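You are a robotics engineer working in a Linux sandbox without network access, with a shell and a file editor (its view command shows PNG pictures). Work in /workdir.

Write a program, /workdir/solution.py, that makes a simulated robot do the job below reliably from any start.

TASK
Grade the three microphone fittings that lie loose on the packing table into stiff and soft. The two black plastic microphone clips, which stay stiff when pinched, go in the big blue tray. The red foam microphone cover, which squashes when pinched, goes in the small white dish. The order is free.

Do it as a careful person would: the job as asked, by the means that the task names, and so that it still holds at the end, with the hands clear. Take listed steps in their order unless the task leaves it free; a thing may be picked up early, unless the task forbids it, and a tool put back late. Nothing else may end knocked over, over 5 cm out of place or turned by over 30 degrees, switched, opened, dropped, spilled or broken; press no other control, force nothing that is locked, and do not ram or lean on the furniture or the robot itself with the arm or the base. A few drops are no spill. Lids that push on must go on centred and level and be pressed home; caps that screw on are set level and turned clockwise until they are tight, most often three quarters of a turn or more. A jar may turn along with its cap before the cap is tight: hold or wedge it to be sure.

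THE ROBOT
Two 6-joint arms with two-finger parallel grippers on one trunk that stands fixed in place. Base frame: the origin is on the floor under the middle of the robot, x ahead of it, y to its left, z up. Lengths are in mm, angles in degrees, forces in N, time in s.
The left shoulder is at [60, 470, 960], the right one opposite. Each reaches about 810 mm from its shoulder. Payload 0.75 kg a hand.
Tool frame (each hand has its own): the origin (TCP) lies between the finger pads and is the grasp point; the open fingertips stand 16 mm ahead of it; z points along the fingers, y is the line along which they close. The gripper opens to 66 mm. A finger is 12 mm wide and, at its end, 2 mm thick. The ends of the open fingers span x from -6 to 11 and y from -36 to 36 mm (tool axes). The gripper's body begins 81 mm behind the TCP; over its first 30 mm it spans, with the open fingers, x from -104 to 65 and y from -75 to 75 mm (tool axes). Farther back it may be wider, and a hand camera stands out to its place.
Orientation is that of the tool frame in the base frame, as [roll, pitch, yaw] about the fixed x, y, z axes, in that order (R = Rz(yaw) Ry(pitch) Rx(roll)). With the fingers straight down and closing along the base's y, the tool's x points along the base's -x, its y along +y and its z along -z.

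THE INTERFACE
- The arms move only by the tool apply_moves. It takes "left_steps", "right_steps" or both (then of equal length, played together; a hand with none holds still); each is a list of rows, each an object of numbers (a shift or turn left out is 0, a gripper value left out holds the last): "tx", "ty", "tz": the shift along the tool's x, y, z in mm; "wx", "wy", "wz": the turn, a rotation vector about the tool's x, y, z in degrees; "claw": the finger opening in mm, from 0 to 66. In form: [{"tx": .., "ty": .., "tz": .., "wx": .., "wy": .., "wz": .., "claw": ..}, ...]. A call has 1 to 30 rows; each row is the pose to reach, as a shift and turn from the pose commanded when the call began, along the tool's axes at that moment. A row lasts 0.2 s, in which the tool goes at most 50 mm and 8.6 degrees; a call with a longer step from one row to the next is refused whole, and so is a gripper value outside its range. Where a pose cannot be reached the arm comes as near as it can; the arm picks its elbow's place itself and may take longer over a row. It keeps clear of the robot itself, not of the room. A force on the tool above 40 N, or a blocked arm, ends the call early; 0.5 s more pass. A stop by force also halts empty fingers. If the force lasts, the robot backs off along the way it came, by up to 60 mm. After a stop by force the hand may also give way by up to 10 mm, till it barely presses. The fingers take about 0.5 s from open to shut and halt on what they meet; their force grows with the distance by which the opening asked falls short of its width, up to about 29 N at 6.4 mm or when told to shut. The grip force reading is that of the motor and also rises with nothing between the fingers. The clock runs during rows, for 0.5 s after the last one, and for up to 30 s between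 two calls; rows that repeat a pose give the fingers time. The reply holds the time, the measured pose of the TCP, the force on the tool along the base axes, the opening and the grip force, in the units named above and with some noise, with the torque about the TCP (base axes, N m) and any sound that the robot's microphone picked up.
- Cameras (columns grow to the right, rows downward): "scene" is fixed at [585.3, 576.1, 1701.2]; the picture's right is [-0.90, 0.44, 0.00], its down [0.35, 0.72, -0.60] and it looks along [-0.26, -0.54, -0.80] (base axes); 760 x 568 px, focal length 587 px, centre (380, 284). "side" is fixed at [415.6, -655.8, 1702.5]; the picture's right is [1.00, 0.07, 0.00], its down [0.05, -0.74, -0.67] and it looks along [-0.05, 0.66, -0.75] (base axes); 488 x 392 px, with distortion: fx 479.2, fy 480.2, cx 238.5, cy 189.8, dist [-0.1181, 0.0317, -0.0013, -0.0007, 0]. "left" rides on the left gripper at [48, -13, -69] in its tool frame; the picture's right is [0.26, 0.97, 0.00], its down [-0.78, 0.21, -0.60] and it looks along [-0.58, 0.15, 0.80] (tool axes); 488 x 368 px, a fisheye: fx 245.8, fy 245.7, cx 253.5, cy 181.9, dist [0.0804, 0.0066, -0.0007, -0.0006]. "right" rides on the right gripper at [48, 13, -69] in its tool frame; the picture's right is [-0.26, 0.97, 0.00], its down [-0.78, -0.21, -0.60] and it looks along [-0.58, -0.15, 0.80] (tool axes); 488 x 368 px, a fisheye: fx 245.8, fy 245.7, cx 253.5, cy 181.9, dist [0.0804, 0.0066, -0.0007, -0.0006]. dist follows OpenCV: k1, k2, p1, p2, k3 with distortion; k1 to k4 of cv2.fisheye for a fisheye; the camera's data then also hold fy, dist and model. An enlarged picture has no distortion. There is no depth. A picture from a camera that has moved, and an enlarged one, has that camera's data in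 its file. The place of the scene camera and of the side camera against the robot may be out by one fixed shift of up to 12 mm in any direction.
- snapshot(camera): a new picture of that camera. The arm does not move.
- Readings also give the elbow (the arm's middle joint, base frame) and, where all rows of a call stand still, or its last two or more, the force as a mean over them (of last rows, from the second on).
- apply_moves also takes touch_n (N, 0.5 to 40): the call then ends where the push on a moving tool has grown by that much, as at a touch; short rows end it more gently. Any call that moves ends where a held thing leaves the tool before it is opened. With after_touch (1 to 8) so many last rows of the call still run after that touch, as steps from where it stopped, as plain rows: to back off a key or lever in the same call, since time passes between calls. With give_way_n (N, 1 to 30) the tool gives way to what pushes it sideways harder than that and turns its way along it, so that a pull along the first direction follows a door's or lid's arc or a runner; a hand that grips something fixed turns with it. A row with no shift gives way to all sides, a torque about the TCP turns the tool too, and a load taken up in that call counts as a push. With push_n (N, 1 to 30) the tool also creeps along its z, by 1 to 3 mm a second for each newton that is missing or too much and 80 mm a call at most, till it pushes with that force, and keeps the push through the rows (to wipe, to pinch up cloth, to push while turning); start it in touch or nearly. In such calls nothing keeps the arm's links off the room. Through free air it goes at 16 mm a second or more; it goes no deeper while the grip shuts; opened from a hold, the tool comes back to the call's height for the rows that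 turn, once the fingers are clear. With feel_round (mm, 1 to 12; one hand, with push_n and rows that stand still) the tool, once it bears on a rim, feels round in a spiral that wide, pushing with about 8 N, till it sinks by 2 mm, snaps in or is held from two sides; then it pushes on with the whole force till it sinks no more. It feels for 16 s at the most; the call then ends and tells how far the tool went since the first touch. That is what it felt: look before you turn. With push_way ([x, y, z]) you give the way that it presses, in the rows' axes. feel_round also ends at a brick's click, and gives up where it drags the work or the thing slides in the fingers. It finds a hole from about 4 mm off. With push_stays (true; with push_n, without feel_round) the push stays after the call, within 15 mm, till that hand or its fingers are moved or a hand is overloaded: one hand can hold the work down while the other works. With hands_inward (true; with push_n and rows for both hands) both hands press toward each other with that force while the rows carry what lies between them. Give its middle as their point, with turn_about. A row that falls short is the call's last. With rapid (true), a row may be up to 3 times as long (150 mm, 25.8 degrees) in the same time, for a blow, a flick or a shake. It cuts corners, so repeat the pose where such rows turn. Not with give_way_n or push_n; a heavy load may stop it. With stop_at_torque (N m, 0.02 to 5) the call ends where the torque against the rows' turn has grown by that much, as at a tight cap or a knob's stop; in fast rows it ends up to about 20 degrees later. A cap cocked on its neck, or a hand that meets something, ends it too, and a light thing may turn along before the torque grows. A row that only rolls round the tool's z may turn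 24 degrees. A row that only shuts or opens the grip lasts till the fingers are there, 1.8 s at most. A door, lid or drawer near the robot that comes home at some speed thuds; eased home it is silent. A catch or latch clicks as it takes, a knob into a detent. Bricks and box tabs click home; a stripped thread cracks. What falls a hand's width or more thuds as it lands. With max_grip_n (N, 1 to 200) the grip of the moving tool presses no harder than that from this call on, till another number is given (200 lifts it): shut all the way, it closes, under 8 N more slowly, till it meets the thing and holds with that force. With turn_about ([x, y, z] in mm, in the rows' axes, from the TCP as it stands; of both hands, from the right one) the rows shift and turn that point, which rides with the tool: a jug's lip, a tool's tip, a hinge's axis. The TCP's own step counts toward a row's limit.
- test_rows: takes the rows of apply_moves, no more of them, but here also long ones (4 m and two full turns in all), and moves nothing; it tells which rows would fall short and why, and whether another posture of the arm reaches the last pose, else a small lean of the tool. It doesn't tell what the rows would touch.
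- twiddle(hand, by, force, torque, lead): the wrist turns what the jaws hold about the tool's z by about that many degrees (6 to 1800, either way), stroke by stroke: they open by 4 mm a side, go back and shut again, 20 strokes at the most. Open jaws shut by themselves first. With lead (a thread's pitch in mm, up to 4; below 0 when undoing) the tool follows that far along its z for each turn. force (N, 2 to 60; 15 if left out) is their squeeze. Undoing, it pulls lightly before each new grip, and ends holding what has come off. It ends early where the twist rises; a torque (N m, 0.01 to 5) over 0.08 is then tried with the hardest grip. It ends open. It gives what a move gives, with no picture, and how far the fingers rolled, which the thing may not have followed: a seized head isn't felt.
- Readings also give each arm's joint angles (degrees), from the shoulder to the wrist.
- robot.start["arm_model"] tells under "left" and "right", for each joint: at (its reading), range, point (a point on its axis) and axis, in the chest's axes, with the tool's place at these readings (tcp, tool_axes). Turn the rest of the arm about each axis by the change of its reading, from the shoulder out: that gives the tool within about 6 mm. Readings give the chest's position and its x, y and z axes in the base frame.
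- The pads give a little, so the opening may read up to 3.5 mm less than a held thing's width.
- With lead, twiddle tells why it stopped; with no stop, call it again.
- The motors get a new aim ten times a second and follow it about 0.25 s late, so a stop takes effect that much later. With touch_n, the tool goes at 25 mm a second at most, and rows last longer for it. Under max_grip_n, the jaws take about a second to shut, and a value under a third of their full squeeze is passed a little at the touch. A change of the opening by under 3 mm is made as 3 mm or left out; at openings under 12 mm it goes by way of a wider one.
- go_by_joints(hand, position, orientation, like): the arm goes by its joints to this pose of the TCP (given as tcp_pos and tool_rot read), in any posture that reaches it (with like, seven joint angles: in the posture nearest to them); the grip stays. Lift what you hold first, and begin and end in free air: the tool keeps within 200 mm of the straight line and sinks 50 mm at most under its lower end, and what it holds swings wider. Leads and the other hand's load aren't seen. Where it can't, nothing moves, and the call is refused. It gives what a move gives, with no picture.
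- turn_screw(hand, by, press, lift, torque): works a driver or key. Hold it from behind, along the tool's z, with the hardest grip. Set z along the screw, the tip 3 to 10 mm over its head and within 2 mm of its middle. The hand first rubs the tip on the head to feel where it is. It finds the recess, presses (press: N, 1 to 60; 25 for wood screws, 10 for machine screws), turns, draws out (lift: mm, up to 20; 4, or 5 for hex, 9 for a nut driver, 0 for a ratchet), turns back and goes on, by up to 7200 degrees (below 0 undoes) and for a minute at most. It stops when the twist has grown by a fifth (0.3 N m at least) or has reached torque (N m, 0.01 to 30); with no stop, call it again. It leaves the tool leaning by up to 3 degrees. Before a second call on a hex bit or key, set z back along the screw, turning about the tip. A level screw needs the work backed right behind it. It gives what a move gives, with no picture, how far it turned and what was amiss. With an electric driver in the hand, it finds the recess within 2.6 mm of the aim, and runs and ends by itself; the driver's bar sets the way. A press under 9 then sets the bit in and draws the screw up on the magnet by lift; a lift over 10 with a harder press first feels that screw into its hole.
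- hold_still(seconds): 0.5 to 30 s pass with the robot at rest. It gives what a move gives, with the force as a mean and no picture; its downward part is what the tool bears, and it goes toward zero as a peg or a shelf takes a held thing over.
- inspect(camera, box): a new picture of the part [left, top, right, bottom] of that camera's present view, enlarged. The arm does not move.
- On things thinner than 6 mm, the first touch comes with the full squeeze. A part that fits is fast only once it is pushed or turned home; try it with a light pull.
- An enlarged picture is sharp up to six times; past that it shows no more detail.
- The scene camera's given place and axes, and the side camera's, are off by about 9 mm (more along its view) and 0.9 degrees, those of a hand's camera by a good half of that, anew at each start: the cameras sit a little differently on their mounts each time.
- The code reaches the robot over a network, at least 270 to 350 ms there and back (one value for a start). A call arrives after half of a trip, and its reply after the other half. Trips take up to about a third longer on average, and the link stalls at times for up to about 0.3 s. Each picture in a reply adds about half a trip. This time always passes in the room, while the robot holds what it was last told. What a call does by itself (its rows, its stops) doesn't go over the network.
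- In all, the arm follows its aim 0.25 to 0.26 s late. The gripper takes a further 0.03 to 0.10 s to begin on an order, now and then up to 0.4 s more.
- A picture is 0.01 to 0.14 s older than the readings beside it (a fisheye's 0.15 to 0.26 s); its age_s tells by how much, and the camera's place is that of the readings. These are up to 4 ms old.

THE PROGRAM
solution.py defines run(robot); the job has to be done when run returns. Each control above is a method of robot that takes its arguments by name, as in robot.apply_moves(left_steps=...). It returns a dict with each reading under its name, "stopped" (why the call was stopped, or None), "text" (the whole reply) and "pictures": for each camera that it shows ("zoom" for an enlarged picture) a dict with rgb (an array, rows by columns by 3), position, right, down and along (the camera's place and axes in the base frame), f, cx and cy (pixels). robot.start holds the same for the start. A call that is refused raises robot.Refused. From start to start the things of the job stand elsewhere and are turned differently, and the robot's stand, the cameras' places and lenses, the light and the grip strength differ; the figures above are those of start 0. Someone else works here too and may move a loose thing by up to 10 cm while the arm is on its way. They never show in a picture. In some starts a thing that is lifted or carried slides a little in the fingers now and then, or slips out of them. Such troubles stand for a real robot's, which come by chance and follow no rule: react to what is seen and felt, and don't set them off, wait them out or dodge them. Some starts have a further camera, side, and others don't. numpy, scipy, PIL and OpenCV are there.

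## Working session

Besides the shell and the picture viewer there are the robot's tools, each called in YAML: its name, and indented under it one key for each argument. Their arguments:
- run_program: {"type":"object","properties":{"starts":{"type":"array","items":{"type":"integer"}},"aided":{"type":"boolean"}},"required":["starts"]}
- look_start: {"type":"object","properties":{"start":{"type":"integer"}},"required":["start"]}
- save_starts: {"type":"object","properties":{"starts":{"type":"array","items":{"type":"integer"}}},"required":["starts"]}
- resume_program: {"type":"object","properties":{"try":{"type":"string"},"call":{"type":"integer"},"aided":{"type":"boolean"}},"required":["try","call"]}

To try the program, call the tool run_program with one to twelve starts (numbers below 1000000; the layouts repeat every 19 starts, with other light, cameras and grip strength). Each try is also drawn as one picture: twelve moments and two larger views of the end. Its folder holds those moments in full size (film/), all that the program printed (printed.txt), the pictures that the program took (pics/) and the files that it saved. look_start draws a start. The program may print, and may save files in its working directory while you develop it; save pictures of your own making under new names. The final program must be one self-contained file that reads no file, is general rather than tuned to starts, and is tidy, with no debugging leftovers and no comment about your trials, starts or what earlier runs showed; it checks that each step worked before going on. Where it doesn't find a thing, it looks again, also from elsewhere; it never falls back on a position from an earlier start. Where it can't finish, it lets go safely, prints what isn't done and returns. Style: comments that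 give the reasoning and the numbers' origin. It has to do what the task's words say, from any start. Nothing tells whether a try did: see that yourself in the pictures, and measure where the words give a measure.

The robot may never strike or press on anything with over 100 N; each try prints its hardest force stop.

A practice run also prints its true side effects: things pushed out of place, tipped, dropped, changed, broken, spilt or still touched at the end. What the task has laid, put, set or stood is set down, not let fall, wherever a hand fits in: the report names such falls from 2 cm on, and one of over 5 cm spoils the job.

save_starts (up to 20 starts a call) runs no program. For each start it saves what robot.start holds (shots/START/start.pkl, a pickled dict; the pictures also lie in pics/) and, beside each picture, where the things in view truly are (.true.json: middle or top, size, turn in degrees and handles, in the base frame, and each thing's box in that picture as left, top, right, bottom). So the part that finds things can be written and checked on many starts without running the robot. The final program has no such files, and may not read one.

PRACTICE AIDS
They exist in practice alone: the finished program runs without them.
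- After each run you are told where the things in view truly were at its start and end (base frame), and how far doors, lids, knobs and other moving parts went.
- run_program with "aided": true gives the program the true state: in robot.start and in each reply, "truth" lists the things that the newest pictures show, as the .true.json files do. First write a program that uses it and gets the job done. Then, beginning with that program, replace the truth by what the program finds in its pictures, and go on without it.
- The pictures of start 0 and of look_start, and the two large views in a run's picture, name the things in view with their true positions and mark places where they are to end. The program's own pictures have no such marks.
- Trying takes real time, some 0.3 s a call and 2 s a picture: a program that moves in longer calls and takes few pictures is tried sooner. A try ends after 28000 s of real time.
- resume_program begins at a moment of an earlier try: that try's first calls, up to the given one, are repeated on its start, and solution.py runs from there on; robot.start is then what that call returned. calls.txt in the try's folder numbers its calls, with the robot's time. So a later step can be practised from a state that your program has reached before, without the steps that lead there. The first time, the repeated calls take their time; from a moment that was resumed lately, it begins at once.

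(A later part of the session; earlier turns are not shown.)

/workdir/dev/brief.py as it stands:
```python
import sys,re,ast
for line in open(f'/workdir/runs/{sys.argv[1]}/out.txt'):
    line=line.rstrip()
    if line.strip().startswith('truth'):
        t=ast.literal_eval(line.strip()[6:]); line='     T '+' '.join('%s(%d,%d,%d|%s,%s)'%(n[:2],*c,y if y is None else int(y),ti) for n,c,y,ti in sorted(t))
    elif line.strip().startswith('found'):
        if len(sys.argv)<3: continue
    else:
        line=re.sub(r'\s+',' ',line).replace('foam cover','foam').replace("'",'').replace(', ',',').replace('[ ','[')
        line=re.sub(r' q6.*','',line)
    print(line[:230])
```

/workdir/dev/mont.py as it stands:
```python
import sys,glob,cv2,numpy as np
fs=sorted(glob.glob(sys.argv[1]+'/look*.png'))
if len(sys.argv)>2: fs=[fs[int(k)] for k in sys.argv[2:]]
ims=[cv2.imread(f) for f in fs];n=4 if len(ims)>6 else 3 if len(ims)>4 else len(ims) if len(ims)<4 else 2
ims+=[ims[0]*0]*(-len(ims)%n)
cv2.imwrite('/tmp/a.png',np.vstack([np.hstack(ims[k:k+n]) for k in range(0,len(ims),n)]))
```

run_program:
  starts: [28,25,33,27,29,34,26,30]
  aided: true

```text
start 28: the program ran to its end; ended at 426 s after 213 calls; force stops 0; side effects: none; picture: runs/027_start28/film.png
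truly, at the start (base frame, mm): microphone clip middle [315.0, -12.0, 878.0], turned -34.0 degrees; outgoing mail tray top [470.0, -160.0, 863.0], turned 90.0 degrees; microphone clip middle [567.0, 96.0, 878.0], turned -44.0 degrees; foam windscreen middle [420.0, 170.0, 895.0]; pick dish top [420.0, 310.0, 863.0], turned 90.0 degrees; pick dish middle [420.0, 310.0, 867.0], turned 90.0 degrees; outgoing mail tray middle [470.0, -160.0, 885.0], turned 90.0 degrees; rubber stamp middle [415.0, -380.0, 896.0], turned -90.0 degrees; postal scale power key middle [657.0, 190.0, 893.0], slid to -0.0 (shut 0.0, open 3.0); postal scale tare key middle [657.0, 30.0, 893.0], slid to -0.0 (shut 0.0, open 3.0)
truly, at the end (base frame, mm): microphone clip middle [501.0, -76.0, 879.0], turned -72.0 degrees; outgoing mail tray top [470.0, -161.0, 863.0], turned 90.0 degrees; microphone clip middle [427.0, -89.0, 881.0], turned -139.0 degrees; foam windscreen middle [425.0, 310.0, 896.0]; pick dish top [420.0, 310.0, 863.0], turned 90.0 degrees; rubber stamp middle [415.0, -480.0, 896.0], turned -90.0 degrees; rubber stamp middle [415.0, -380.0, 896.0], turned -90.0 degrees; print transfer middle [385.0, 650.0, 860.0], its own corners [[335.0, 715.0, 860.0], [335.0, 585.0, 860.0], [435.0, 585.0, 860.0], [435.0, 715.0, 860.0]], 100% lying open; sealer timer knob middle [556.0, 578.0, 885.0], turned to 0.0 degrees (shut 0.0, open 270.0); pick dish middle [420.0, 310.0, 867.0], turned 90.0 degrees; ink pad middle [585.0, -410.0, 868.0], turned -90.0 degrees; outgoing mail tray middle [470.0, -161.0, 885.0], turned 90.0 degrees; sealer arm middle [714.0, 560.0, 992.0], turned to -0.0 degrees (shut 0.0, open 22.0)
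truly, parts that move: postal scale power key slides from 0 (shut) to 3 (open) mm: -0 at the start, -0 to -0 on the way, -0 at the end; postal scale tare key slides from 0 (shut) to 3 (open) mm: -0 at the start, -0 to -0 on the way, -0 at the end; sealer timer knob turns from 0 (shut) to 270 (open) degrees: 0 at the start, 0 to 0 on the way, 0 at the end; sealer arm turns from 0 (shut) to 22 (open) degrees: -0 at the start, -0 to -0 on the way, -0 at the end; postage print key slides from 0 (shut) to 3 (open) mm: -0 at the start, -0 to -0 on the way, -0 at the end; scale pan slides from 0 (shut) to 10 (open) mm: 0.6 at the start, 0.6 to 0.6 on the way, 0.6 at the end
The foam cover, 60 mm wide, pinches to 6 mm: soft.
INJECT drop foam
Trying again, as it fell.
Trying again, as the foam cover is no longer where it was.
Trying again, as the foam cover is no longer where it was.
The clip, 34 mm wide, pinches to 33 mm: stiff.
INJECT drop clip
Trying again, as it fell.
The clip, 39 mm wide, pinches to 39 mm: stiff.
INJECT drop clip
Trying again, as it fell.
The clip, 34 mm wide, pinches to 34 mm: stiff.
Trying again, as the left hand was stopped in row 5 (left hand): the held thing left the tool; the commanded pose is now the measured one.
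The clip, 39 mm wide, pinches to 39 mm: stiff.
Trying again, as the foam cover is no longer where it was.
The foam cover, 58 mm wide, pinches to 18 mm: soft.
The clip, 34 mm wide, pinches to 34 mm: stiff.
Done: 1 of 1 foam cover(s) in the white dish.
Done: 2 of 2 clip(s) in the blue tray.

start 25: the program ran to its end; ended at 350 s after 187 calls; force stops 0; side effects: none; picture: runs/027_start25/film.png
truly, at the start (base frame, mm): microphone clip middle [355.0, 101.0, 878.0], turned 40.0 degrees; outgoing mail tray top [520.0, -110.0, 863.0], turned 90.0 degrees; microphone clip middle [584.0, 157.0, 878.0], turned -97.0 degrees; foam windscreen middle [470.0, 220.0, 895.0]; pick dish top [470.0, 360.0, 863.0], turned 90.0 degrees; rubber stamp middle [465.0, -430.0, 896.0], turned -90.0 degrees; rubber stamp middle [465.0, -330.0, 896.0], turned -90.0 degrees; pick dish middle [470.0, 360.0, 867.0], turned 90.0 degrees; ink pad middle [635.0, -360.0, 868.0], turned -90.0 degrees
truly, at the end (base frame, mm): microphone clip middle [461.0, -23.0, 879.0], turned 77.0 degrees; outgoing mail tray top [520.0, -110.0, 863.0], turned 90.0 degrees; microphone clip middle [518.0, -39.0, 881.0], turned -141.0 degrees; foam windscreen middle [485.0, 354.0, 896.0]; pick dish top [469.0, 362.0, 863.0], turned 89.0 degrees; rubber stamp middle [465.0, -430.0, 896.0], turned -90.0 degrees; rubber stamp middle [465.0, -330.0, 896.0], turned -90.0 degrees; print transfer middle [435.0, 700.0, 860.0], its own corners [[385.0, 765.0, 860.0], [385.0, 635.0, 860.0], [485.0, 635.0, 860.0], [485.0, 765.0, 860.0]], 100% lying open; pick dish middle [469.0, 362.0, 867.0], turned 89.0 degrees; sealer timer knob middle [606.0, 628.0, 885.0], turned to 0.0 degrees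 (shut 0.0, open 270.0); ink pad middle [635.0, -360.0, 868.0], turned -90.0 degrees
truly, parts that move: sealer timer knob turns from 0 (shut) to 270 (open) degrees: 0 at the start, 0 to 0 on the way, 0 at the end; postal scale tare key slides from 0 (shut) to 3 (open) mm: -0 at the start, -0 to -0 on the way, -0 at the end; postal scale power key slides from 0 (shut) to 3 (open) mm: -0 at the start, -0 to -0 on the way, -0 at the end; postage print key slides from 0 (shut) to 3 (open) mm: -0 at the start, -0 to -0 on the way, -0 at the end; sealer arm turns from 0 (shut) to 22 (open) degrees: -0 at the start, -0 to -0 on the way, -0 at the end; scale pan slides from 0 (shut) to 10 (open) mm: 0.6 at the start, 0.6 to 0.6 on the way, 0.6 at the end
The foam cover, 60 mm wide, pinches to 4 mm: soft.
INJECT drop foam
Trying again, as it fell.
The foam cover, 60 mm wide, pinches to 21 mm: soft.
The clip, 34 mm wide, pinches to 33 mm: stiff.
INJECT drop clip
Trying again, as it fell.
The clip, 34 mm wide, pinches to 33 mm: stiff.
INJECT drop clip
Trying again, as it fell.
The clip, 39 mm wide, pinches to 39 mm: stiff.
The clip, 34 mm wide, pinches to 33 mm: stiff.
Trying again, as the foam cover is no longer where it was.
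Trying again, as no loose fitting is in sight.
Done: 1 of 1 foam cover(s) in the white dish.
Done: 2 of 2 clip(s) in the blue tray.

start 33: the program ran to its end; ended at 290 s after 149 calls; force stops 0; side effects: none; picture: runs/027_start33/film.png
truly, at the start (base frame, mm): microphone clip middle [312.0, 139.0, 878.0], turned -62.0 degrees; outgoing mail tray top [470.0, -110.0, 863.0], turned 90.0 degrees; microphone clip middle [483.0, 233.0, 878.0], turned 171.0 degrees; foam windscreen middle [420.0, 220.0, 895.0]; pick dish top [420.0, 360.0, 863.0], turned 90.0 degrees; pick dish middle [420.0, 360.0, 867.0], turned 90.0 degrees; outgoing mail tray middle [470.0, -110.0, 885.0], turned 90.0 degrees; rubber stamp middle [415.0, -330.0, 896.0], turned -90.0 degrees; postal scale power key middle [657.0, 240.0, 893.0], slid to -0.0 (shut 0.0, open 3.0); postal scale tare key middle [657.0, 80.0, 893.0], slid to -0.0 (shut 0.0, open 3.0); rubber stamp middle [415.0, -430.0, 896.0], turned -90.0 degrees
truly, at the end (base frame, mm): microphone clip middle [469.0, -17.0, 881.0], turned 38.0 degrees; outgoing mail tray top [470.0, -110.0, 863.0], turned 90.0 degrees; microphone clip middle [427.0, -52.0, 881.0], turned -142.0 degrees; foam windscreen middle [426.0, 364.0, 898.0]; pick dish top [420.0, 360.0, 863.0], turned 90.0 degrees; rubber stamp middle [415.0, -430.0, 896.0], turned -90.0 degrees; rubber stamp middle [415.0, -330.0, 896.0], turned -90.0 degrees; pick dish middle [420.0, 360.0, 867.0], turned 90.0 degrees; print transfer middle [385.0, 700.0, 860.0], its own corners [[335.0, 765.0, 860.0], [335.0, 635.0, 860.0], [435.0, 635.0, 860.0], [435.0, 765.0, 860.0]], 100% lying open; sealer timer knob middle [556.0, 628.0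, 885.0], turned to 0.0 degrees (shut 0.0, open 270.0); ink pad middle [585.0, -360.0, 868.0], turned -90.0 degrees; sealer arm middle [714.0, 610.0, 992.0], turned to -0.0 degrees (shut 0.0, open 22.0)
truly, parts that move: postal scale power key slides from 0 (shut) to 3 (open) mm: -0 at the start, -0 to -0 on the way, -0 at the end; postal scale tare key slides from 0 (shut) to 3 (open) mm: -0 at the start, -0 to -0 on the way, -0 at the end; sealer arm turns from 0 (shut) to 22 (open) degrees: -0 at the start, -0 to -0 on the way, -0 at the end; postage print key slides from 0 (shut) to 3 (open) mm: -0 at the start, -0 to -0 on the way, -0 at the end; sealer timer knob turns from 0 (shut) to 270 (open) degrees: 0 at the start, 0 to 0 on the way, 0 at the end; scale pan slides from 0 (shut) to 10 (open) mm: 0.6 at the start, 0.6 to 0.6 on the way, 0.6 at the end
The foam cover, 60 mm wide, pinches to 7 mm: soft.
INJECT drop foam
Trying again, as it fell.
The foam cover, 60 mm wide, pinches to 7 mm: soft.
The clip, 34 mm wide, pinches to 33 mm: stiff.
INJECT drop clip
Trying again, as it fell.
The clip, 34 mm wide, pinches to 33 mm: stiff.
INJECT drop clip
Trying again, as it fell.
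The clip, 34 mm wide, pinches to 33 mm: stiff.
The clip, 34 mm wide, pinches to 33 mm: stiff.
Done: 1 of 1 foam cover(s) in the white dish.
Done: 2 of 2 clip(s) in the blue tray.

start 27: the program ran to its end; ended at 295 s after 147 calls; force stops 0; side effects: none; picture: runs/027_start27/film.png
truly, at the start (base frame, mm): microphone clip middle [325.0, 88.0, 878.0], turned -135.0 degrees; outgoing mail tray top [470.0, -110.0, 863.0], turned 90.0 degrees; microphone clip middle [539.0, 244.0, 878.0], turned -70.0 degrees; foam windscreen middle [420.0, 220.0, 895.0]; pick dish top [420.0, 360.0, 863.0], turned 90.0 degrees; pick dish middle [420.0, 360.0, 867.0], turned 90.0 degrees; outgoing mail tray middle [470.0, -110.0, 885.0], turned 90.0 degrees; rubber stamp middle [415.0, -330.0, 896.0], turned -90.0 degrees; postal scale power key middle [657.0, 240.0, 893.0], slid to -0.0 (shut 0.0, open 3.0); postal scale tare key middle [657.0, 80.0, 893.0], slid to -0.0 (shut 0.0, open 3.0)
truly, at the end (base frame, mm): microphone clip middle [490.0, -148.0, 881.0], turned -41.0 degrees; outgoing mail tray top [470.0, -110.0, 863.0], turned 90.0 degrees; microphone clip middle [482.0, -24.0, 881.0], turned -174.0 degrees; foam windscreen middle [418.0, 362.0, 895.0]; pick dish top [420.0, 360.0, 863.0], turned 90.0 degrees; rubber stamp middle [415.0, -430.0, 896.0], turned -90.0 degrees; rubber stamp middle [415.0, -330.0, 896.0], turned -90.0 degrees; pick dish middle [420.0, 360.0, 867.0], turned 90.0 degrees; print transfer middle [385.0, 700.0, 860.0], its own corners [[335.0, 765.0, 860.0], [335.0, 635.0, 860.0], [435.0, 635.0, 860.0], [435.0, 765.0, 860.0]], 100% lying open; sealer timer knob middle [556.0, 628.0, 885.0], turned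 to 0.0 degrees (shut 0.0, open 270.0); ink pad middle [585.0, -360.0, 868.0], turned -90.0 degrees; sealer arm middle [714.0, 610.0, 992.0], turned to -0.0 degrees (shut 0.0, open 22.0)
truly, parts that move: postal scale power key slides from 0 (shut) to 3 (open) mm: -0 at the start, -0 to -0 on the way, -0 at the end; postal scale tare key slides from 0 (shut) to 3 (open) mm: -0 at the start, -0 to -0 on the way, -0 at the end; sealer timer knob turns from 0 (shut) to 270 (open) degrees: 0 at the start, 0 to 0 on the way, 0 at the end; sealer arm turns from 0 (shut) to 22 (open) degrees: -0 at the start, -0 to -0 on the way, -0 at the end; postage print key slides from 0 (shut) to 3 (open) mm: -0 at the start, -0 to -0 on the way, -0 at the end; scale pan slides from 0 (shut) to 10 (open) mm: 0.6 at the start, 0.6 to 0.6 on the way, 0.6 at the end
The foam cover, 60 mm wide, pinches to 6 mm: soft.
INJECT drop foam
Trying again, as it fell.
The foam cover, 58 mm wide, pinches to 20 mm: soft.
The clip, 34 mm wide, pinches to 33 mm: stiff.
INJECT drop clip
Trying again, as it fell.
The clip, 34 mm wide, pinches to 33 mm: stiff.
INJECT drop clip
Trying again, as it fell.
The clip, 34 mm wide, pinches to 33 mm: stiff.
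Trying again, as the fingers cannot get at the clip.
Done: 1 of 1 foam cover(s) in the white dish.
Done: 2 of 2 clip(s) in the blue tray.

start 29: the program ran to its end; ended at 291 s after 153 calls; force stops 0; side effects: none; picture: runs/027_start29/film.png
truly, at the start (base frame, mm): microphone clip middle [328.0, 127.0, 878.0], turned -11.0 degrees; outgoing mail tray top [470.0, -160.0, 863.0], turned 90.0 degrees; microphone clip middle [571.0, 115.0, 878.0], turned 90.0 degrees; foam windscreen middle [420.0, 170.0, 895.0]; pick dish top [420.0, 310.0, 863.0], turned 90.0 degrees; pick dish middle [420.0, 310.0, 867.0], turned 90.0 degrees; outgoing mail tray middle [470.0, -160.0, 885.0], turned 90.0 degrees; postal scale power key middle [657.0, 190.0, 893.0], slid to -0.0 (shut 0.0, open 3.0); rubber stamp middle [415.0, -380.0, 896.0], turned -90.0 degrees; postal scale tare key middle [657.0, 30.0, 893.0], slid to -0.0 (shut 0.0, open 3.0)
truly, at the end (base frame, mm): microphone clip middle [417.0, -82.0, 881.0], turned 31.0 degrees; outgoing mail tray top [470.0, -159.0, 863.0], turned 90.0 degrees; microphone clip middle [496.0, -66.0, 879.0], turned 105.0 degrees; foam windscreen middle [419.0, 312.0, 900.0]; pick dish top [420.0, 310.0, 863.0], turned 90.0 degrees; rubber stamp middle [415.0, -480.0, 896.0], turned -90.0 degrees; rubber stamp middle [415.0, -380.0, 896.0], turned -90.0 degrees; print transfer middle [385.0, 650.0, 860.0], its own corners [[335.0, 715.0, 860.0], [335.0, 585.0, 860.0], [435.0, 585.0, 860.0], [435.0, 715.0, 860.0]], 100% lying open; sealer timer knob middle [556.0, 578.0, 885.0], turned to 0.0 degrees (shut 0.0, open 270.0); pick dish middle [420.0, 310.0, 867.0], turned 90.0 degrees; ink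 pad middle [585.0, -410.0, 868.0], turned -90.0 degrees; outgoing mail tray middle [470.0, -159.0, 885.0], turned 90.0 degrees; sealer arm middle [714.0, 560.0, 992.0], turned to -0.0 degrees (shut 0.0, open 22.0)
truly, parts that move: postal scale power key slides from 0 (shut) to 3 (open) mm: -0 at the start, -0 to -0 on the way, -0 at the end; postal scale tare key slides from 0 (shut) to 3 (open) mm: -0 at the start, -0 to -0 on the way, -0 at the end; sealer timer knob turns from 0 (shut) to 270 (open) degrees: 0 at the start, 0 to 0 on the way, 0 at the end; sealer arm turns from 0 (shut) to 22 (open) degrees: -0 at the start, -0 to -0 on the way, -0 at the end; postage print key slides from 0 (shut) to 3 (open) mm: -0 at the start, -0 to -0 on the way, -0 at the end; scale pan slides from 0 (shut) to 10 (open) mm: 0.6 at the start, 0.6 to 0.6 on the way, 0.6 at the end
The foam cover, 60 mm wide, pinches to 6 mm: soft.
INJECT drop foam
Trying again, as it fell.
The foam cover, 60 mm wide, pinches to 9 mm: soft.
The clip, 34 mm wide, pinches to 33 mm: stiff.
INJECT drop clip
Trying again, as it fell.
The clip, 34 mm wide, pinches to 33 mm: stiff.
INJECT drop clip
Trying again, as it fell.
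The clip, 39 mm wide, pinches to 39 mm: stiff.
The clip, 34 mm wide, pinches to 33 mm: stiff.
Done: 1 of 1 foam cover(s) in the white dish.
Done: 2 of 2 clip(s) in the blue tray.

start 34: the program ran to its end; ended at 274 s after 138 calls; force stops 0; side effects: none; picture: runs/027_start34/film.png
truly, at the start (base frame, mm): microphone clip middle [368.0, 43.0, 878.0], turned 28.0 degrees; outgoing mail tray top [470.0, -160.0, 863.0], turned 90.0 degrees; microphone clip middle [500.0, 41.0, 878.0], turned -50.0 degrees; foam windscreen middle [420.0, 170.0, 895.0]; pick dish top [420.0, 310.0, 863.0], turned 90.0 degrees; pick dish middle [420.0, 310.0, 867.0], turned 90.0 degrees; outgoing mail tray middle [470.0, -160.0, 885.0], turned 90.0 degrees; postal scale power key middle [657.0, 190.0, 893.0], slid to -0.0 (shut 0.0, open 3.0); rubber stamp middle [415.0, -380.0, 896.0], turned -90.0 degrees; postal scale tare key middle [657.0, 30.0, 893.0], slid to -0.0 (shut 0.0, open 3.0)
truly, at the end (base frame, mm): microphone clip middle [500.0, -56.0, 879.0], turned 107.0 degrees; outgoing mail tray top [471.0, -154.0, 863.0], turned 90.0 degrees; microphone clip middle [430.0, -67.0, 881.0], turned 5.0 degrees; foam windscreen middle [426.0, 311.0, 898.0]; pick dish top [420.0, 310.0, 863.0], turned 90.0 degrees; rubber stamp middle [415.0, -480.0, 896.0], turned -90.0 degrees; rubber stamp middle [415.0, -380.0, 896.0], turned -90.0 degrees; print transfer middle [385.0, 650.0, 860.0], its own corners [[335.0, 715.0, 860.0], [335.0, 585.0, 860.0], [435.0, 585.0, 860.0], [435.0, 715.0, 860.0]], 100% lying open; sealer timer knob middle [556.0, 578.0, 885.0], turned to 0.0 degrees (shut 0.0, open 270.0); pick dish middle [420.0, 310.0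, 867.0], turned 90.0 degrees; ink pad middle [585.0, -410.0, 868.0], turned -90.0 degrees; outgoing mail tray middle [471.0, -154.0, 885.0], turned 90.0 degrees; sealer arm middle [714.0, 560.0, 992.0], turned to -0.0 degrees (shut 0.0, open 22.0)
truly, parts that move: postal scale power key slides from 0 (shut) to 3 (open) mm: -0 at the start, -0 to -0 on the way, -0 at the end; postal scale tare key slides from 0 (shut) to 3 (open) mm: -0 at the start, -0 to -0 on the way, -0 at the end; sealer timer knob turns from 0 (shut) to 270 (open) degrees: 0 at the start, 0 to 0 on the way, 0 at the end; sealer arm turns from 0 (shut) to 22 (open) degrees: -0 at the start, -0 to -0 on the way, -0 at the end; postage print key slides from 0 (shut) to 3 (open) mm: -0 at the start, -0 to -0 on the way, -0 at the end; scale pan slides from 0 (shut) to 10 (open) mm: 0.6 at the start, 0.6 to 0.6 on the way, 0.6 at the end
The foam cover, 60 mm wide, pinches to 9 mm: soft.
INJECT drop foam
Trying again, as it fell.
The clip, 34 mm wide, pinches to 33 mm: stiff.
INJECT drop clip
Trying again, as the left hand was stopped in row 5 (left hand): the held thing left the tool; the commanded pose is now the measured one.
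The clip, 34 mm wide, pinches to 33 mm: stiff.
INJECT drop clip
Trying again, as it fell.
The clip, 39 mm wide, pinches to 39 mm: stiff.
The clip, 34 mm wide, pinches to 33 mm: stiff.
Done: 1 of 1 foam cover(s) in the white dish.
Done: 2 of 2 clip(s) in the blue tray.

start 26: the program crashed; ended at 292 s after 148 calls; force stops 0; side effects: none; picture: runs/027_start26/film.png
truly, at the start (base frame, mm): microphone clip middle [446.0, 75.0, 878.0], turned 110.0 degrees; outgoing mail tray top [520.0, -160.0, 863.0], turned 90.0 degrees; microphone clip middle [595.0, 109.0, 878.0], turned -38.0 degrees; foam windscreen middle [470.0, 170.0, 895.0]; pick dish top [470.0, 310.0, 863.0], turned 90.0 degrees; pick dish middle [470.0, 310.0, 867.0], turned 90.0 degrees; outgoing mail tray middle [520.0, -160.0, 885.0], turned 90.0 degrees; postal scale power key middle [707.0, 190.0, 893.0], slid to -0.0 (shut 0.0, open 3.0); rubber stamp middle [465.0, -380.0, 896.0], turned -90.0 degrees
truly, at the end (base frame, mm): microphone clip middle [543.0, -70.0, 879.0], turned 104.0 degrees; outgoing mail tray top [521.0, -159.0, 863.0], turned 90.0 degrees; microphone clip middle [636.0, 46.0, 876.0], turned -107.0 degrees; foam windscreen middle [477.0, 312.0, 895.0]; pick dish top [470.0, 310.0, 863.0], turned 90.0 degrees; postal scale tare key middle [707.0, 30.0, 893.0], slid to -0.0 (shut 0.0, open 3.0); postal scale power key middle [707.0, 190.0, 893.0], slid to -0.0 (shut 0.0, open 3.0); postal scale middle [815.0, 110.0, 875.0], turned -90.0 degrees; scale pan middle [845.0, 110.0, 904.0], slid to 0.6 (shut 0.0, open 10.0); outgoing mail tray middle [521.0, -159.0, 885.0], turned 90.0 degrees; pick dish middle [470.0, 310.0, 867.0],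 turned 90.0 degrees; rubber stamp middle [465.0, -480.0, 896.0], turned -90.0 degrees; rubber stamp middle [465.0, -380.0, 896.0], turned -90.0 degrees; postage printer middle [805.0, -150.0, 934.0], turned -90.0 degrees; roll of blank labels middle [903.0, -150.0, 1011.0], turned -90.0 degrees; postage printer cord middle [973.0, -119.0, 882.0]
truly, parts that move: postal scale power key slides from 0 (shut) to 3 (open) mm: -0 at the start, -0 to -0 on the way, -0 at the end; sealer timer knob turns from 0 (shut) to 270 (open) degrees: 0 at the start, 0 to 0 on the way, 0 at the end; postal scale tare key slides from 0 (shut) to 3 (open) mm: -0 at the start, -0 to -0 on the way, -0 at the end; postage print key slides from 0 (shut) to 3 (open) mm: -0 at the start, -0 to -0 on the way, -0 at the end; sealer arm turns from 0 (shut) to 22 (open) degrees: -0 at the start, -0 to -0 on the way, -0 at the end; scale pan slides from 0 (shut) to 10 (open) mm: 0.6 at the start, 0.6 to 0.6 on the way, 0.6 at the end
The foam cover, 60 mm wide, pinches to 6 mm: soft.
INJECT drop foam
Trying again, as it fell.
The foam cover, 58 mm wide, pinches to 24 mm: soft.
The clip, 34 mm wide, pinches to 34 mm: stiff.
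INJECT drop clip
Trying again, as it fell.
The clip, 34 mm wide, pinches to 33 mm: stiff.
INJECT drop clip
Trying again, as it fell.
The clip, 39 mm wide, pinches to 39 mm: stiff.
Trying again, as the pinch on the clip ended at 0 mm.
Traceback (most recent call last):
  File "solution.py", line 1359, in run
    try: _run(robot)
         ~~~~^^^^^^^
  File "solution.py", line 1297, in run
    job.work()
    ~~~~~~~~^^
  File "solution.py", line 1236, in work
    self.take_next(mishaps)
    ~~~~~~~~~~~~~~^^^^^^^^^
  File "solution.py", line 1262, in take_next
    self.pick(thing)
    ~~~~~~~~~^^^^^^^
  File "solution.py", line 1313, in g
    r = f(self, *a, **k)
  File "solution.py", line 1084, in pick
    grasp = self.approach(thing)
  File "solution.py", line 1392, in _a
    g = _approach(self, thing)
  File "solution.py", line 1063, in approach
    seen = [new for new in self.look([thing])
                           ~~~~~~~~~^^^^^^^^^
  File "solution.py", line 1313, in g
    r = f(self, *a, **k)
  File "solution.py", line 948, in look
    for thing in self.update_fittings(view, kind, count, [old for old in expected if old.kind is kind])]
                 ~~~~~~~~~~~~~~~~~~~~^^^^^^^^^^^^^^^^^^^^^^^^^^^^^^^^^^^^^^^^^^^^^^^^^^^^^^^^^^^^^^^^^^
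  File "solution.py", line 997, in update_fittings
    seen = list(filter(credible, find_fittings(view, kind, self.arm.error, expected + before)))[:count]
                                 ~~~~~~~~~~~~~^^^^^^^^^^^^^^^^^^^^^^^^^^^^^^^^^^^^^^^^^^^^^^^
  File "solution.py", line 1336, in find_fittings
    r = _ff(view, kind, error, expected)
  File "solution.py", line 384, in find_fittings
    tries = [sheet.match(evidence, Thing(kind, rest, x, y, yaw), 20, 5) for rest in kind.rests for yaw in rest.yaws]
             ~~~~~~~~~~~^^^^^^^^^^^^^^^^^^^^^^^^^^^^^^^^^^^^^^^^^^^^^^^
  File "solution.py", line 353, in match
    inside = np.zeros(size[::-1], np.uint8)
numpy._core._exceptions._ArrayMemoryError: Unable to allocate 12.7 GiB for an array with shape (148224, 92031) and data type uint8

start 30: the program ran to its end; ended at 659 s after 356 calls; force stops 0; side effects: none; picture: runs/027_start30/film.png
truly, at the start (base frame, mm): microphone clip middle [442.0, 98.0, 878.0], turned -73.0 degrees; outgoing mail tray top [520.0, -160.0, 863.0], turned 90.0 degrees; microphone clip middle [574.0, 46.0, 878.0], turned 3.0 degrees; foam windscreen middle [470.0, 170.0, 895.0]; pick dish top [470.0, 310.0, 863.0], turned 90.0 degrees; pick dish middle [470.0, 310.0, 867.0], turned 90.0 degrees; outgoing mail tray middle [520.0, -160.0, 885.0], turned 90.0 degrees; rubber stamp middle [465.0, -380.0, 896.0], turned -90.0 degrees; postal scale power key middle [707.0, 190.0, 893.0], slid to -0.0 (shut 0.0, open 3.0)
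truly, at the end (base frame, mm): microphone clip middle [502.0, 52.0, 890.0], turned -108.0 degrees; outgoing mail tray top [520.0, -159.0, 863.0], turned 90.0 degrees; microphone clip middle [552.0, -67.0, 879.0], turned -68.0 degrees; foam windscreen middle [473.0, 313.0, 898.0]; pick dish top [470.0, 310.0, 863.0], turned 90.0 degrees; rubber stamp middle [465.0, -480.0, 896.0], turned -90.0 degrees; rubber stamp middle [465.0, -380.0, 896.0], turned -90.0 degrees; print transfer middle [435.0, 650.0, 860.0], its own corners [[385.0, 715.0, 860.0], [385.0, 585.0, 860.0], [485.0, 585.0, 860.0], [485.0, 715.0, 860.0]], 100% lying open; pick dish middle [470.0, 310.0, 867.0], turned 90.0 degrees; ink pad middle [635.0, -410.0, 868.0], turned -90.0 degrees; outgoing mail tray middle [520.0, -159.0, 885.0], turned 90.0 degrees
truly, parts that move: postal scale power key slides from 0 (shut) to 3 (open) mm: -0 at the start, -0 to -0 on the way, -0 at the end; postal scale tare key slides from 0 (shut) to 3 (open) mm: -0 at the start, -0 to -0 on the way, -0 at the end; postage print key slides from 0 (shut) to 3 (open) mm: -0 at the start, -0 to -0 on the way, -0 at the end; sealer arm turns from 0 (shut) to 22 (open) degrees: -0 at the start, -0 to -0 on the way, -0 at the end; sealer timer knob turns from 0 (shut) to 270 (open) degrees: 0 at the start, 0 to 0 on the way, 0 at the end; scale pan slides from 0 (shut) to 10 (open) mm: 0.6 at the start, 0.6 to 0.6 on the way, 0.6 at the end
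The clip, 34 mm wide, pinches to 33 mm: stiff.
INJECT drop clip
Trying again, as it fell.
The clip, 34 mm wide, pinches to 33 mm: stiff.
INJECT drop clip
Trying again, as it fell.
The foam cover, 60 mm wide, pinches to 7 mm: soft.
INJECT drop foam
Trying again, as it fell.
The clip, 39 mm wide, pinches to 39 mm: stiff.
Trying again, as the clip is no longer where it was.
Trying again, as the clip is no longer where it was.
Trying again, as the clip is no longer where it was.
The foam cover, 60 mm wide, pinches to 6 mm: soft.
Trying again, as the clip is no longer where it was.
Trying again, as the clip is no longer where it was.
Trying again, as the clip is no longer where it was.
Trying again, as the clip is no longer where it was.
Trying again, as the clip is no longer where it was.
Trying again, as the clip is no longer where it was.
Trying again, as the clip is no longer where it was.
Trying again, as the clip is no longer where it was.
Trying again, as the clip is no longer where it was.
Trying again, as the clip is no longer where it was.
Trying again, as the clip is no longer where it was.
Trying again, as the clip is no longer where it was.
Trying again, as the clip is no longer where it was.
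Trying again, as the clip is no longer where it was.
Trying again, as the clip is no longer where it was.
Done: 1 of 1 foam cover(s) in the white dish.
Not done: 1 of 2 clip(s) in the blue tray.
```

```bash
cd /workdir/dev; for r in 28 34; do echo "--- $r"; python3 brief.py 027_start$r | grep -B9 -A3 "STOP" | grep -v "^     T" | cut -c1-200; done; echo "--- 26"; python3 brief.py 027_start26 v | awk '/39 mm wide/{n++} n>=1' | grep -v "^ *File\|^ *[~^]" | sed -n '14,52p' | cut -c1-220
```

```text
--- 28
 call 117 ({claw: 0.0},{max_grip_n: 200}) gap 34.1 F 26.1 {}
PRINT The clip,34 mm wide,pinches to 34 mm: stiff.
== bring_in call 117
== place call 117
 release [493 -69 902 -34 -12 -72] (clip,0,498.8,-86.4,-161,0.0) tilt 4 room 10
 call 118 ight_elbow: [-9.0,-481.0,1257.8]
left joints allow a turn about the tools z of: [270.0,-70.0]
chest position: [-0.1,-0.1,959.9]
chest axes: [[1.0,0.0,0.0],[0.0,1.0,0.0],[0.0,0.0,1.0]]
stopped in row 5 (left hand): the held thing left the tool; the commanded pose is now the measured one gap 0.0 F 19.9 STOP stopped in row 5 (left hand): the held thing left the tool; the commanded pos
PRINT Trying again,as the left hand was stopped in row 5 (left hand): the held thing left the tool; the commanded pose is now the measured one.
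== recover call 118
 call 119 ({claw: 0.0},{max_grip_n: 200}) gap 0.0 F 20.4 {}
--- 34
== bring_in call 49
== place call 49
 release [506 -75 901 -37 -15 -71] (clip,0,513.3,-93.2,-160,0.0) tilt 8 room 7
PRINT INJECT drop clip
 call 50
right_elbow: [-8.0,-480.0,1258.0]
left joints allow a turn about the tools z of: [270.0,-70.0]
chest position: [0.1,0.0,960.2]
chest axes: [[1.0,0.0,0.0],[0.0,1.0,0.0],[0.0,0.0,1.0]]
stopped in row 5 (left hand): the held thing left the tool; the commanded pose is now the measured one gap 0.0 F 25.5 STOP stopped in row 5 (left hand): the held thing left the tool; the commanded pos
PRINT Trying again,as the left hand was stopped in row 5 (left hand): the held thing left the tool; the commanded pose is now the measured one.
== recover call 50
 call 51 ({claw: 0.0},{max_grip_n: 200}) gap 0.0 F 26.0 {}
--- 26
 glide 117 [535 -80 941 -51 -24 -71] D 572 miss [1.8 0.6 11.6] 1.3deg F 6 gap 39.0
 glide 118 [535 -80 907 -44 -19 -70] D 588 miss [0.6 2.3 -6.1] 0.7deg F 35 gap 39.0
 call 119 ({claw: 49.0},{max_grip_n: 200}) gap 48.9 F 0.0 {}
 glide 120 [534 -79 961 -52 -25 -71] D 571 miss [-1.4 -0.6 -24.4] 2.1deg F 33 gap 48.9
 glide 121 [534 -79 961 -52 -25 -71] D 571 miss [-0.1 0.7 -0.5] 0.1deg F 25 gap 48.9
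 call 122 ({claw: 66.0},{max_grip_n: 200}) gap 65.8 F 0.1 {}
== check_home call 122
 glide 123 [534 -78 991 -54 -26 -71] D 572 miss [-1.1 1.4 -6.2] 0.7deg F 9 gap 65.8
 glide 124 [459 28 1060 -23 -20 -49] D 560 miss [0.6 0.3 3.4] 1.1deg F 8 gap 65.8
     found [(1, 539.8, -89.9, 11, 0.86, 1.0, 43), (1, 609.8, 21.2, -63, 0.84, 1.0, 44)] clip
LOOK 23 call 125 err [-1.2 -0.8 4. ] (509.2,-170.4,88,0.99,0.68) (476.0,318.0,88,0.47) [(foam,1,484.1,318.2,178,0.8),(clip,1,539.8,-89.9,11,0.86),(clip,1,609.8,21.2,-63,0.84)]
     T fo(477,312,895|None,None) mi(543,-70,879|104,90) mi(609,36,876|-152,90) ou(521,-159,885|90,0) pi(470,310,867|90,0)
== pick call 125
 grasp [597 20 892 -11 -43 18] roll 27 twist 58 room 11
 glide 126 [536 35 990 -11 -43 18] D 548 miss [-1.2 1. 27. ] 1.6deg F 12 gap 65.8
 glide 127 [536 35 990 -11 -43 18] D 548 miss [0.4 0.3 3.1] 1.0deg F 8 gap 65.8
 glide 128 [536 35 957 -11 -43 18] D 538 miss [-0.3 -1.3 0.1] 0.2deg F 9 gap 65.8
     found [(1, 596.0, 19.6, -65, 0.76, 1.0, 51)] clip
LOOK 24 call 129 err [-2.5 -0.8 4.5] (496.8,-172.4,88,1.0,0.15) (476.0,318.0,88,0.47) [(foam,1,484.1,318.2,178,0.8),(clip,1,527.4,-91.9,11,0.0),(clip,1,596.0,19.6,-65,0.76)]
     T fo(477,312,895|None,None) mi(543,-70,879|104,90) mi(609,36,876|-152,90) ou(521,-159,885|90,0) pi(470,310,867|90,0)
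 grasp [584 18 892 -10 -38 18] roll 24 twist 58 room 11
 glide 130 [559 25 923 -10 -38 18] D 563 miss [-2.3 2.7 -6.4] 0.6deg F 27 gap 65.8
 call 131 ({claw: 55.0},{max_grip_n: 200}) gap 54.9 F 0.0 {}
     found [(1, 601.8, 23.0, -66, 0.51, 1.0, 57)] clip
LOOK 25 call 132 err [-3.3 -0.9 4.9] (498.5,-167.9,87,1.0,0.15) (476.0,318.0,88,0.47) [(foam,1,484.1,318.2,178,0.8),(clip,1,529.1,-87.4,11,0.0),(clip,1,601.8,23.0,-66,0.51)]
     T fo(477,312,895|None,None) mi(543,-70,879|104,90) mi(609,36,876|-152,90) ou(521,-159,885|90,0) pi(470,310,867|90,0)
 grasp [589 22 892 -10 -41 16] roll 24 twist 56 room 10
 glide 133 [589 22 892 -10 -41 16] D 575 miss [-0.6 0.6 0.4] 0.6deg F 29 gap 54.9
 call 134 ({claw: 0.0},{max_grip_n: 200}) gap 0.0 F 21.8 {}
 call 135 ({claw: 55.0},{max_grip_n: 200}) gap 54.9 F 0.0 {}
PRINT Trying again,as the pinch on the clip ended at 0 mm.
== recover call 135
 glide 136 [590 21 953 -13 -46 17] D 570 miss [0. 1.1 -26.9] 2.2deg F 25 gap 54.9
 glide 137 [590 21 953 -13 -46 17] D 570 miss [0.2 1. -2.1] 0.3deg F 13 gap 54.9
 call 138 ({claw: 66.0},{max_grip_n: 200}) gap 65.8 F 0.1 {}
 glide 139 [590 22 990 -14 -48 17] D 570 miss [-0.8 -0.6 1.6] 0.6deg F 24 gap 65.8
 glide 140 [515 102 1056 -16 -18 -40] D 566 miss [-1.1 0.3 1.6] 0.6deg F 10 gap 65.8
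     found [(0, 627.3, 34.0, -24, 0.9, 1.0, 42), (0, 529.4, -99.8, -177, 0.56, 1.0, 48)] clip
LOOK 26 call 141 err [-3.3 -0.9 4.9] (498.5,-167.9,87,1.0,0.26) (476.0,318.0,88,0.47) [(foam,1,484.1,318.2,178,0.8),(clip,1,529.1,-87.4,11,0.0),(clip,0,627.3,34.0,-24,0.9)]
```

```bash
cd /workdir/dev; echo "--- 30"; python3 brief.py 027_start30 v | awk '/39 mm wide/{n++} n>=1' | awk '/== check_home/{m++} m>=1' | sed -n '1,32p' | cut -c1-230; echo "--- 28 foam"; python3 brief.py 027_start28 v | awk '/INJECT drop foam/{n++} n>=1' | grep -v "call [0-9]* (" | sed -n '1,34p' | cut -c1-200
```

```text
--- 30
== check_home call 95
 glide 96 [556 -63 993 -56 -29 -71] D 571 miss [-0.4 0.7 -3.2] 0.2deg F 20 gap 65.8
 glide 97 [478 39 1060 -22 -20 -47] D 572 miss [0.6 2.3 3.3] 0.6deg F 8 gap 65.8
     found [(1, 560.0, -69.5, 24, 0.83, 1.0, 44)] clip
LOOK 17 call 98 err [-3.1 2.7 -1.6] (529.4,-160.4,93,1.0,0.73) (476.6,309.6,93,0.92) [(foam,0,475.8,197.0,-2,0.98),(clip,2,432.4,36.9,72,0.93),(clip,1,560.0,-69.5,24,0.83)]
     T fo(470,196,895|None,None) mi(419,40,890|-109,90) mi(552,-67,879|-68,90) ou(520,-159,885|90,0) pi(470,310,867|90,0)
 glide 99 [496 316 993 2 6 -21] D 539 miss [-0.7 -2.5 18.3] 3.0deg F 9 gap 65.8
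 glide 100 [496 316 993 2 6 -21] D 539 miss [-0.1 2.1 5.2] 0.7deg F 3 gap 65.8
     found [(0, 481.0, 196.5, -5, 0.81, 0.63, 36)] foam cover
LOOK 18 call 101 err [-3.1 2.7 -1.6] (529.4,-160.4,93,1.0,0.0) (477.0,308.4,93,0.94) [(foam,0,475.8,197.0,-2,0.98),(clip,2,432.4,36.9,72,0.93),(clip,1,560.0,-69.5,24,0.83)]
     T fo(470,196,895|None,None) mi(419,40,890|-109,90) mi(552,-67,879|-68,90) pi(470,310,867|90,0)
== pick call 101
 grasp [429 40 916 -30 -26 -49] roll 0 twist 0 room 12
 glide 102 [392 84 985 -30 -26 -49] D 418 miss [-1.6 1.2 -19.2] 3.2deg F 16 gap 65.8
 glide 103 [392 84 985 -30 -26 -49] D 418 miss [-0.5 0.2 -1.9] 0.3deg F 18 gap 65.8
     found [(2, 508.9, 57.8, 76, 0.74, 1.0, 60)] clip
LOOK 19 call 104 err [-2.3 2.7 -1.3] (536.5,-152.3,94,0.98,0.85) (477.0,308.4,93,0.94) [(foam,0,475.8,197.0,-2,0.98),(clip,1,567.1,-61.4,24,0.0)]
     T fo(470,196,895|None,None) mi(502,52,890|-108,90) mi(552,-67,879|-68,90) ou(520,-159,885|90,0) pi(470,310,867|90,0)
PRINT Trying again,as the clip is no longer where it was.
== recover call 104
 call 105 ({claw: 66.0},{max_grip_n: 200}) gap 65.8 F 0.1 {}
 glide 106 [391 85 1015 -30 -26 -49] D 430 miss [-1.8 1.2 -5.8] 0.3deg F 9 gap 65.8
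 glide 107 [383 114 1083 -2 -1 -49] D 571 miss [-3.7 1.9 19.1] 3.0deg F 25 gap 65.8
     found [(0, 467.1, 197.9, -1, 0.9, 1.0, 27)] foam cover
     found [(2, 508.0, 53.3, 74, 0.92, 1.0, 35), (1, 563.8, -66.1, 23, 0.69, 1.0, 47)] clip
LOOK 20 call 108 err [-2.3 2.7 -1.3] (536.5,-152.3,94,0.98,0.67) (477.0,308.4,93,0.94) [(clip,1,567.1,-61.4,24,0.0),(foam,0,467.1,197.9,-1,0.9),(clip,2,508.0,53.3,74,0.92)]
     T fo(470,196,895|None,None) mi(502,52,890|-108,90) mi(552,-67,879|-68,90) ou(520,-159,885|90,0) pi(470,310,867|90,0)
 glide 109 [496 315 993 2 6 -21] D 538 miss [-1.5 -1.1 1.4] 0.8deg F 20 gap 65.8
     found [(0, 480.2, 196.1, -6, 0.8, 0.61, 36)] foam cover
LOOK 21 call 110 err [-2.3 2.7 -1.3] (536.5,-152.3,94,0.98,0.0) (476.0,308.3,93,0.92) [(clip,1,567.1,-61.4,24,0.0),(foam,0,467.1,197.9,-1,0.9),(clip,2,508.0,53.3,74,0.92)]
     T fo(470,196,895|None,None) mi(502,52,890|-108,90) mi(552,-67,879|-68,90) pi(470,310,867|90,0)
== pick call 110
--- 28 foam
PRINT INJECT drop foam
 glide 22 [423 170 953 0 0 -25] D 512 miss [-1.6 1. -14.1] 1.8deg F 9 gap 6.0
 glide 23 [423 170 953 0 0 -25] D 512 miss [-0.3 0.4 -7.2] 1.1deg F 9 gap 6.0
 glide 24 [426 250 953 0 0 -24] D 473 miss [1.4 -3.3 5.8] 0.9deg F 19 gap 6.0
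 empty gap 0.0
PRINT Trying again,as it fell.
== recover call 26
 glide 28 [427 248 990 -1 -1 -24] D 487 miss [-0.8 0.3 -5.7] 0.5deg F 8 gap 0.0
 glide 30 [426 249 1017 -1 0 -24] D 501 miss [-0.2 0.3 -1.9] 0.2deg F 8 gap 66.0
 glide 31 [437 258 1085 3 5 -31] D 561 miss [-3.5 1. 15.6] 1.9deg F 22 gap 66.0
     found [(1, 446.7, 301.2, 94, 0.8, 1.0, 11)] foam cover
     found [(0, 583.7, 102.9, -43, 0.97, 1.0, 40), (0, 333.0, -11.3, -32, 0.94, 1.0, 44)] clip
LOOK 6 call 32 err [-1. 2.6 -2.8] (486.5,-155.1,92,0.95,0.13) (426.4,314.3,90,0.49) [(clip,0,328.0,-12.8,-32,0.93),(clip,0,576.9,103.0,-43,1.03),(foam,1,446.7,301.2,94,0.8)]
     T fo(439,297,896|None,None) mi(315,-12,878|-34,15) mi(567,96,878|-44,15) ou(470,-160,885|90,0) pi(420,310,867|90,0)
 glide 33 [446 320 993 2 6 -23] D 498 miss [2.5 -0.7 -9.7] 1.6deg F 19 gap 66.0
     found [(1, 445.1, 301.8, -86, 0.75, 0.89, 13)] foam cover
LOOK 7 call 34 err [0.1 2.6 -2.8] (486.5,-155.1,92,0.95,0.0) (425.3,311.5,92,0.48) [(clip,0,328.0,-12.8,-32,0.93),(clip,0,576.9,103.0,-43,1.03),(foam,1,445.1,301.8,-86,0.75)]
     T fo(439,297,896|None,None) mi(315,-12,878|-34,15) mi(567,96,878|-44,15) pi(420,310,867|90,0)
== pick call 34
 grasp [445 299 920 0 0 -86] roll 0 twist -62 room 12
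 glide 35 [448 319 1010 3 7 -23] D 512 miss [-1.8 1.3 -6.1] 0.4deg F 7 gap 66.0
 glide 36 [445 299 1010 0 0 -86] D 494 miss [2.3 0.2 5.6] 0.9deg F 14 gap 66.0
     found [(1, 443.8, 302.1, -84, 0.82, 1.0, 12)] foam cover
     found [(0, 582.7, 99.7, -44, 0.97, 1.0, 54), (0, 334.0, -13.9, -33, 0.73, 0.63, 61), (0, 293.7, -290.7, 45, 0.51, 1.0, 72)] clip
LOOK 8 call 37 err [-2.1 2.6 -2.8] (486.5,-155.1,92,0.95,1.0) (425.3,311.5,92,0.48) [(clip,0,328.0,-12.8,-32,0.93),(foam,1,443.8,302.1,-84,0.82),(clip,0,582.7,99.7,-44,0.97)]
     T fo(439,297,896|None,None) mi(315,-12,878|-34,15) mi(567,96,878|-44,15) pi(420,310,867|90,0)
 grasp [444 300 920 0 0 -84] roll 0 twist -60 room 12
 glide 38 [444 300 960 0 0 -84] D 471 miss [1. -0.2 11.6] 1.7deg F 7 gap 66.0
 glide 39 [444 300 960 0 0 -84] D 471 miss [-1.4 -1.5 3.6] 0.8deg F 7 gap 66.0
     found [(1, 441.9, 299.1, 96, 0.75, 1.0, 18)] foam cover
     found [(0, 581.6, 100.5, -44, 0.96, 1.0, 62), (0, 317.9, -268.3, -2, 0.52, 1.0, 76)] clip
LOOK 9 call 40 err [-3.9 2.6 -2.8] (486.5,-155.1,92,0.95,0.91) (425.3,311.5,92,0.48) [(clip,0,328.0,-12.8,-32,0.93),(clip,0,582.7,99.7,-44,0.97),(foam,1,441.9,299.1,96,0.75)]
     T fo(439,297,896|None,None) mi(315,-12,878|-34,15) mi(567,96,878|-44,15) pi(420,310,867|90,0)
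PRINT Trying again,as the foam is no longer where it was.
```

```bash
cd /workdir/dev; python3 brief.py 027_start30 v | awk '/no longer where/{n++} n>=1 && n<3' | grep -v "call [0-9]* (" | sed -n '14,48p' | cut -c1-200; python3 mont.py ../runs/027_start30 19 22 23 24 25 26
```

```text
 grasp [505 56 916 -27 -29 -43] roll 0 twist 0 room 12
 glide 111 [462 96 985 -27 -29 -43] D 455 miss [3.6 3.3 -16.4] 2.1deg F 17 gap 65.8
 glide 112 [462 96 985 -27 -29 -43] D 455 miss [0.6 -1. -4.4] 0.2deg F 19 gap 65.8
     found [(2, 506.9, 54.8, 76, 0.78, 1.0, 51)] clip
LOOK 22 call 113 err [-1.1 2.8 -0.7] (544.5,-159.4,94,0.83,0.79) (476.0,308.3,93,0.92) [(clip,1,575.1,-68.6,24,0.0),(foam,0,467.1,197.9,-1,0.9),(clip,2,506.9,54.8,76,0.78)]
     T fo(470,196,895|None,None) mi(502,52,890|-108,90) mi(552,-67,879|-68,90) ou(520,-159,885|90,0) pi(470,310,867|90,0)
 grasp [503 58 916 -30 -32 -43] roll 0 twist 0 room 12
 glide 114 [483 77 945 -30 -32 -43] D 453 miss [-0.1 1.7 21.6] 1.7deg F 6 gap 65.8
 glide 115 [483 77 945 -30 -32 -43] D 453 miss [0.6 -1. -0.2] 0.5deg F 10 gap 65.8
     found [(0, 583.6, -1.9, -131, 0.8, 1.0, 70)] clip
LOOK 23 call 117 err [-2.8 3.1 -1.1] (538.3,-154.3,94,0.88,0.67) (476.0,308.3,93,0.92) [(clip,1,568.8,-63.5,24,0.0),(foam,0,467.1,197.9,-1,0.9)]
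     T fo(470,196,895|None,None) mi(502,52,890|-108,90) mi(552,-67,879|-68,90) ou(520,-159,885|90,0) pi(470,310,867|90,0)
PRINT Trying again,as the clip is no longer where it was.
== recover call 117
 glide 118 [483 76 990 -30 -32 -43] D 469 miss [-0.4 -0.2 -26.1] 2.2deg F 10 gap 37.8
 glide 119 [483 76 990 -30 -32 -43] D 469 miss [-1.2 -1.5 0.6] 0.6deg F 9 gap 37.8
 glide 121 [483 76 1022 -30 -33 -43] D 481 miss [-0.6 0.1 -0.9] 0.1deg F 8 gap 65.8
 glide 122 [443 131 1075 -8 -9 -43] D 561 miss [-3.9 1.8 21.1] 2.6deg F 24 gap 65.8
     found [(0, 467.4, 196.5, -1, 0.9, 0.78, 19)] foam cover
     found [(2, 507.7, 52.0, 74, 0.89, 1.0, 33), (0, 574.2, -80.0, -131, 0.67, 1.0, 49)] clip
LOOK 24 call 123 err [-2.8 3.1 -1.1] (538.3,-154.3,94,0.88,0.72) (476.0,308.3,93,0.92) [(clip,1,568.8,-63.5,24,0.0),(foam,0,467.4,196.5,-1,0.9),(clip,2,507.7,52.0,74,0.89)]
     T fo(470,196,895|None,None) mi(502,52,890|-108,90) mi(552,-67,879|-68,90) ou(520,-159,885|90,0) pi(470,310,867|90,0)
 glide 124 [495 314 993 2 6 -21] D 537 miss [1.9 -1.6 4.3] 0.7deg F 4 gap 65.8
     found [(0, 479.7, 196.6, -6, 0.82, 0.65, 35)] foam cover
LOOK 25 call 125 err [-2.8 3.1 -1.1] (538.3,-154.3,94,0.88,0.0) (475.4,308.9,93,0.94) [(clip,1,568.8,-63.5,24,0.0),(foam,0,467.4,196.5,-1,0.9),(clip,2,507.7,52.0,74,0.89)]
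     T fo(470,196,895|None,None) mi(502,52,890|-108,90) mi(552,-67,879|-68,90) pi(470,310,867|90,0)
== pick call 125
 grasp [504 55 916 -27 -29 -43] roll 0 twist 0 room 12
 glide 126 [462 95 985 -27 -29 -43] D 454 miss [0.1 3.9 -20.1] 2.8deg F 16 gap 65.8
 glide 127 [462 95 985 -27 -29 -43] D 454 miss [-0.9 -0.1 -7.1] 0.8deg F 14 gap 65.8
     found [(2, 506.9, 54.8, 77, 0.73, 1.0, 51), (0, 559.7, 13.4, -131, 0.52, 1.0, 59)] clip
LOOK 26 call 128 err [-1.2 2.8 -0.7] (545.8,-160.2,94,0.83,0.79) (475.4,308.9,93,0.94) [(clip,1,576.3,-69.4,24,0.0),(foam,0,467.4,196.5,-1,0.9),(clip,2,506.9,54.8,77,0.73)]
     T fo(470,196,895|None,None) mi(502,52,890|-108,90) mi(552,-67,879|-68,90) ou(520,-159,885|90,0) pi(470,310,867|90,0)
 grasp [503 58 916 -30 -32 -43] roll 0 twist 0 room 12
 glide 129 [483 77 945 -30 -32 -43] D 453 miss [0.9 -1. 27.1] 2.7deg F 6 gap 65.8
```

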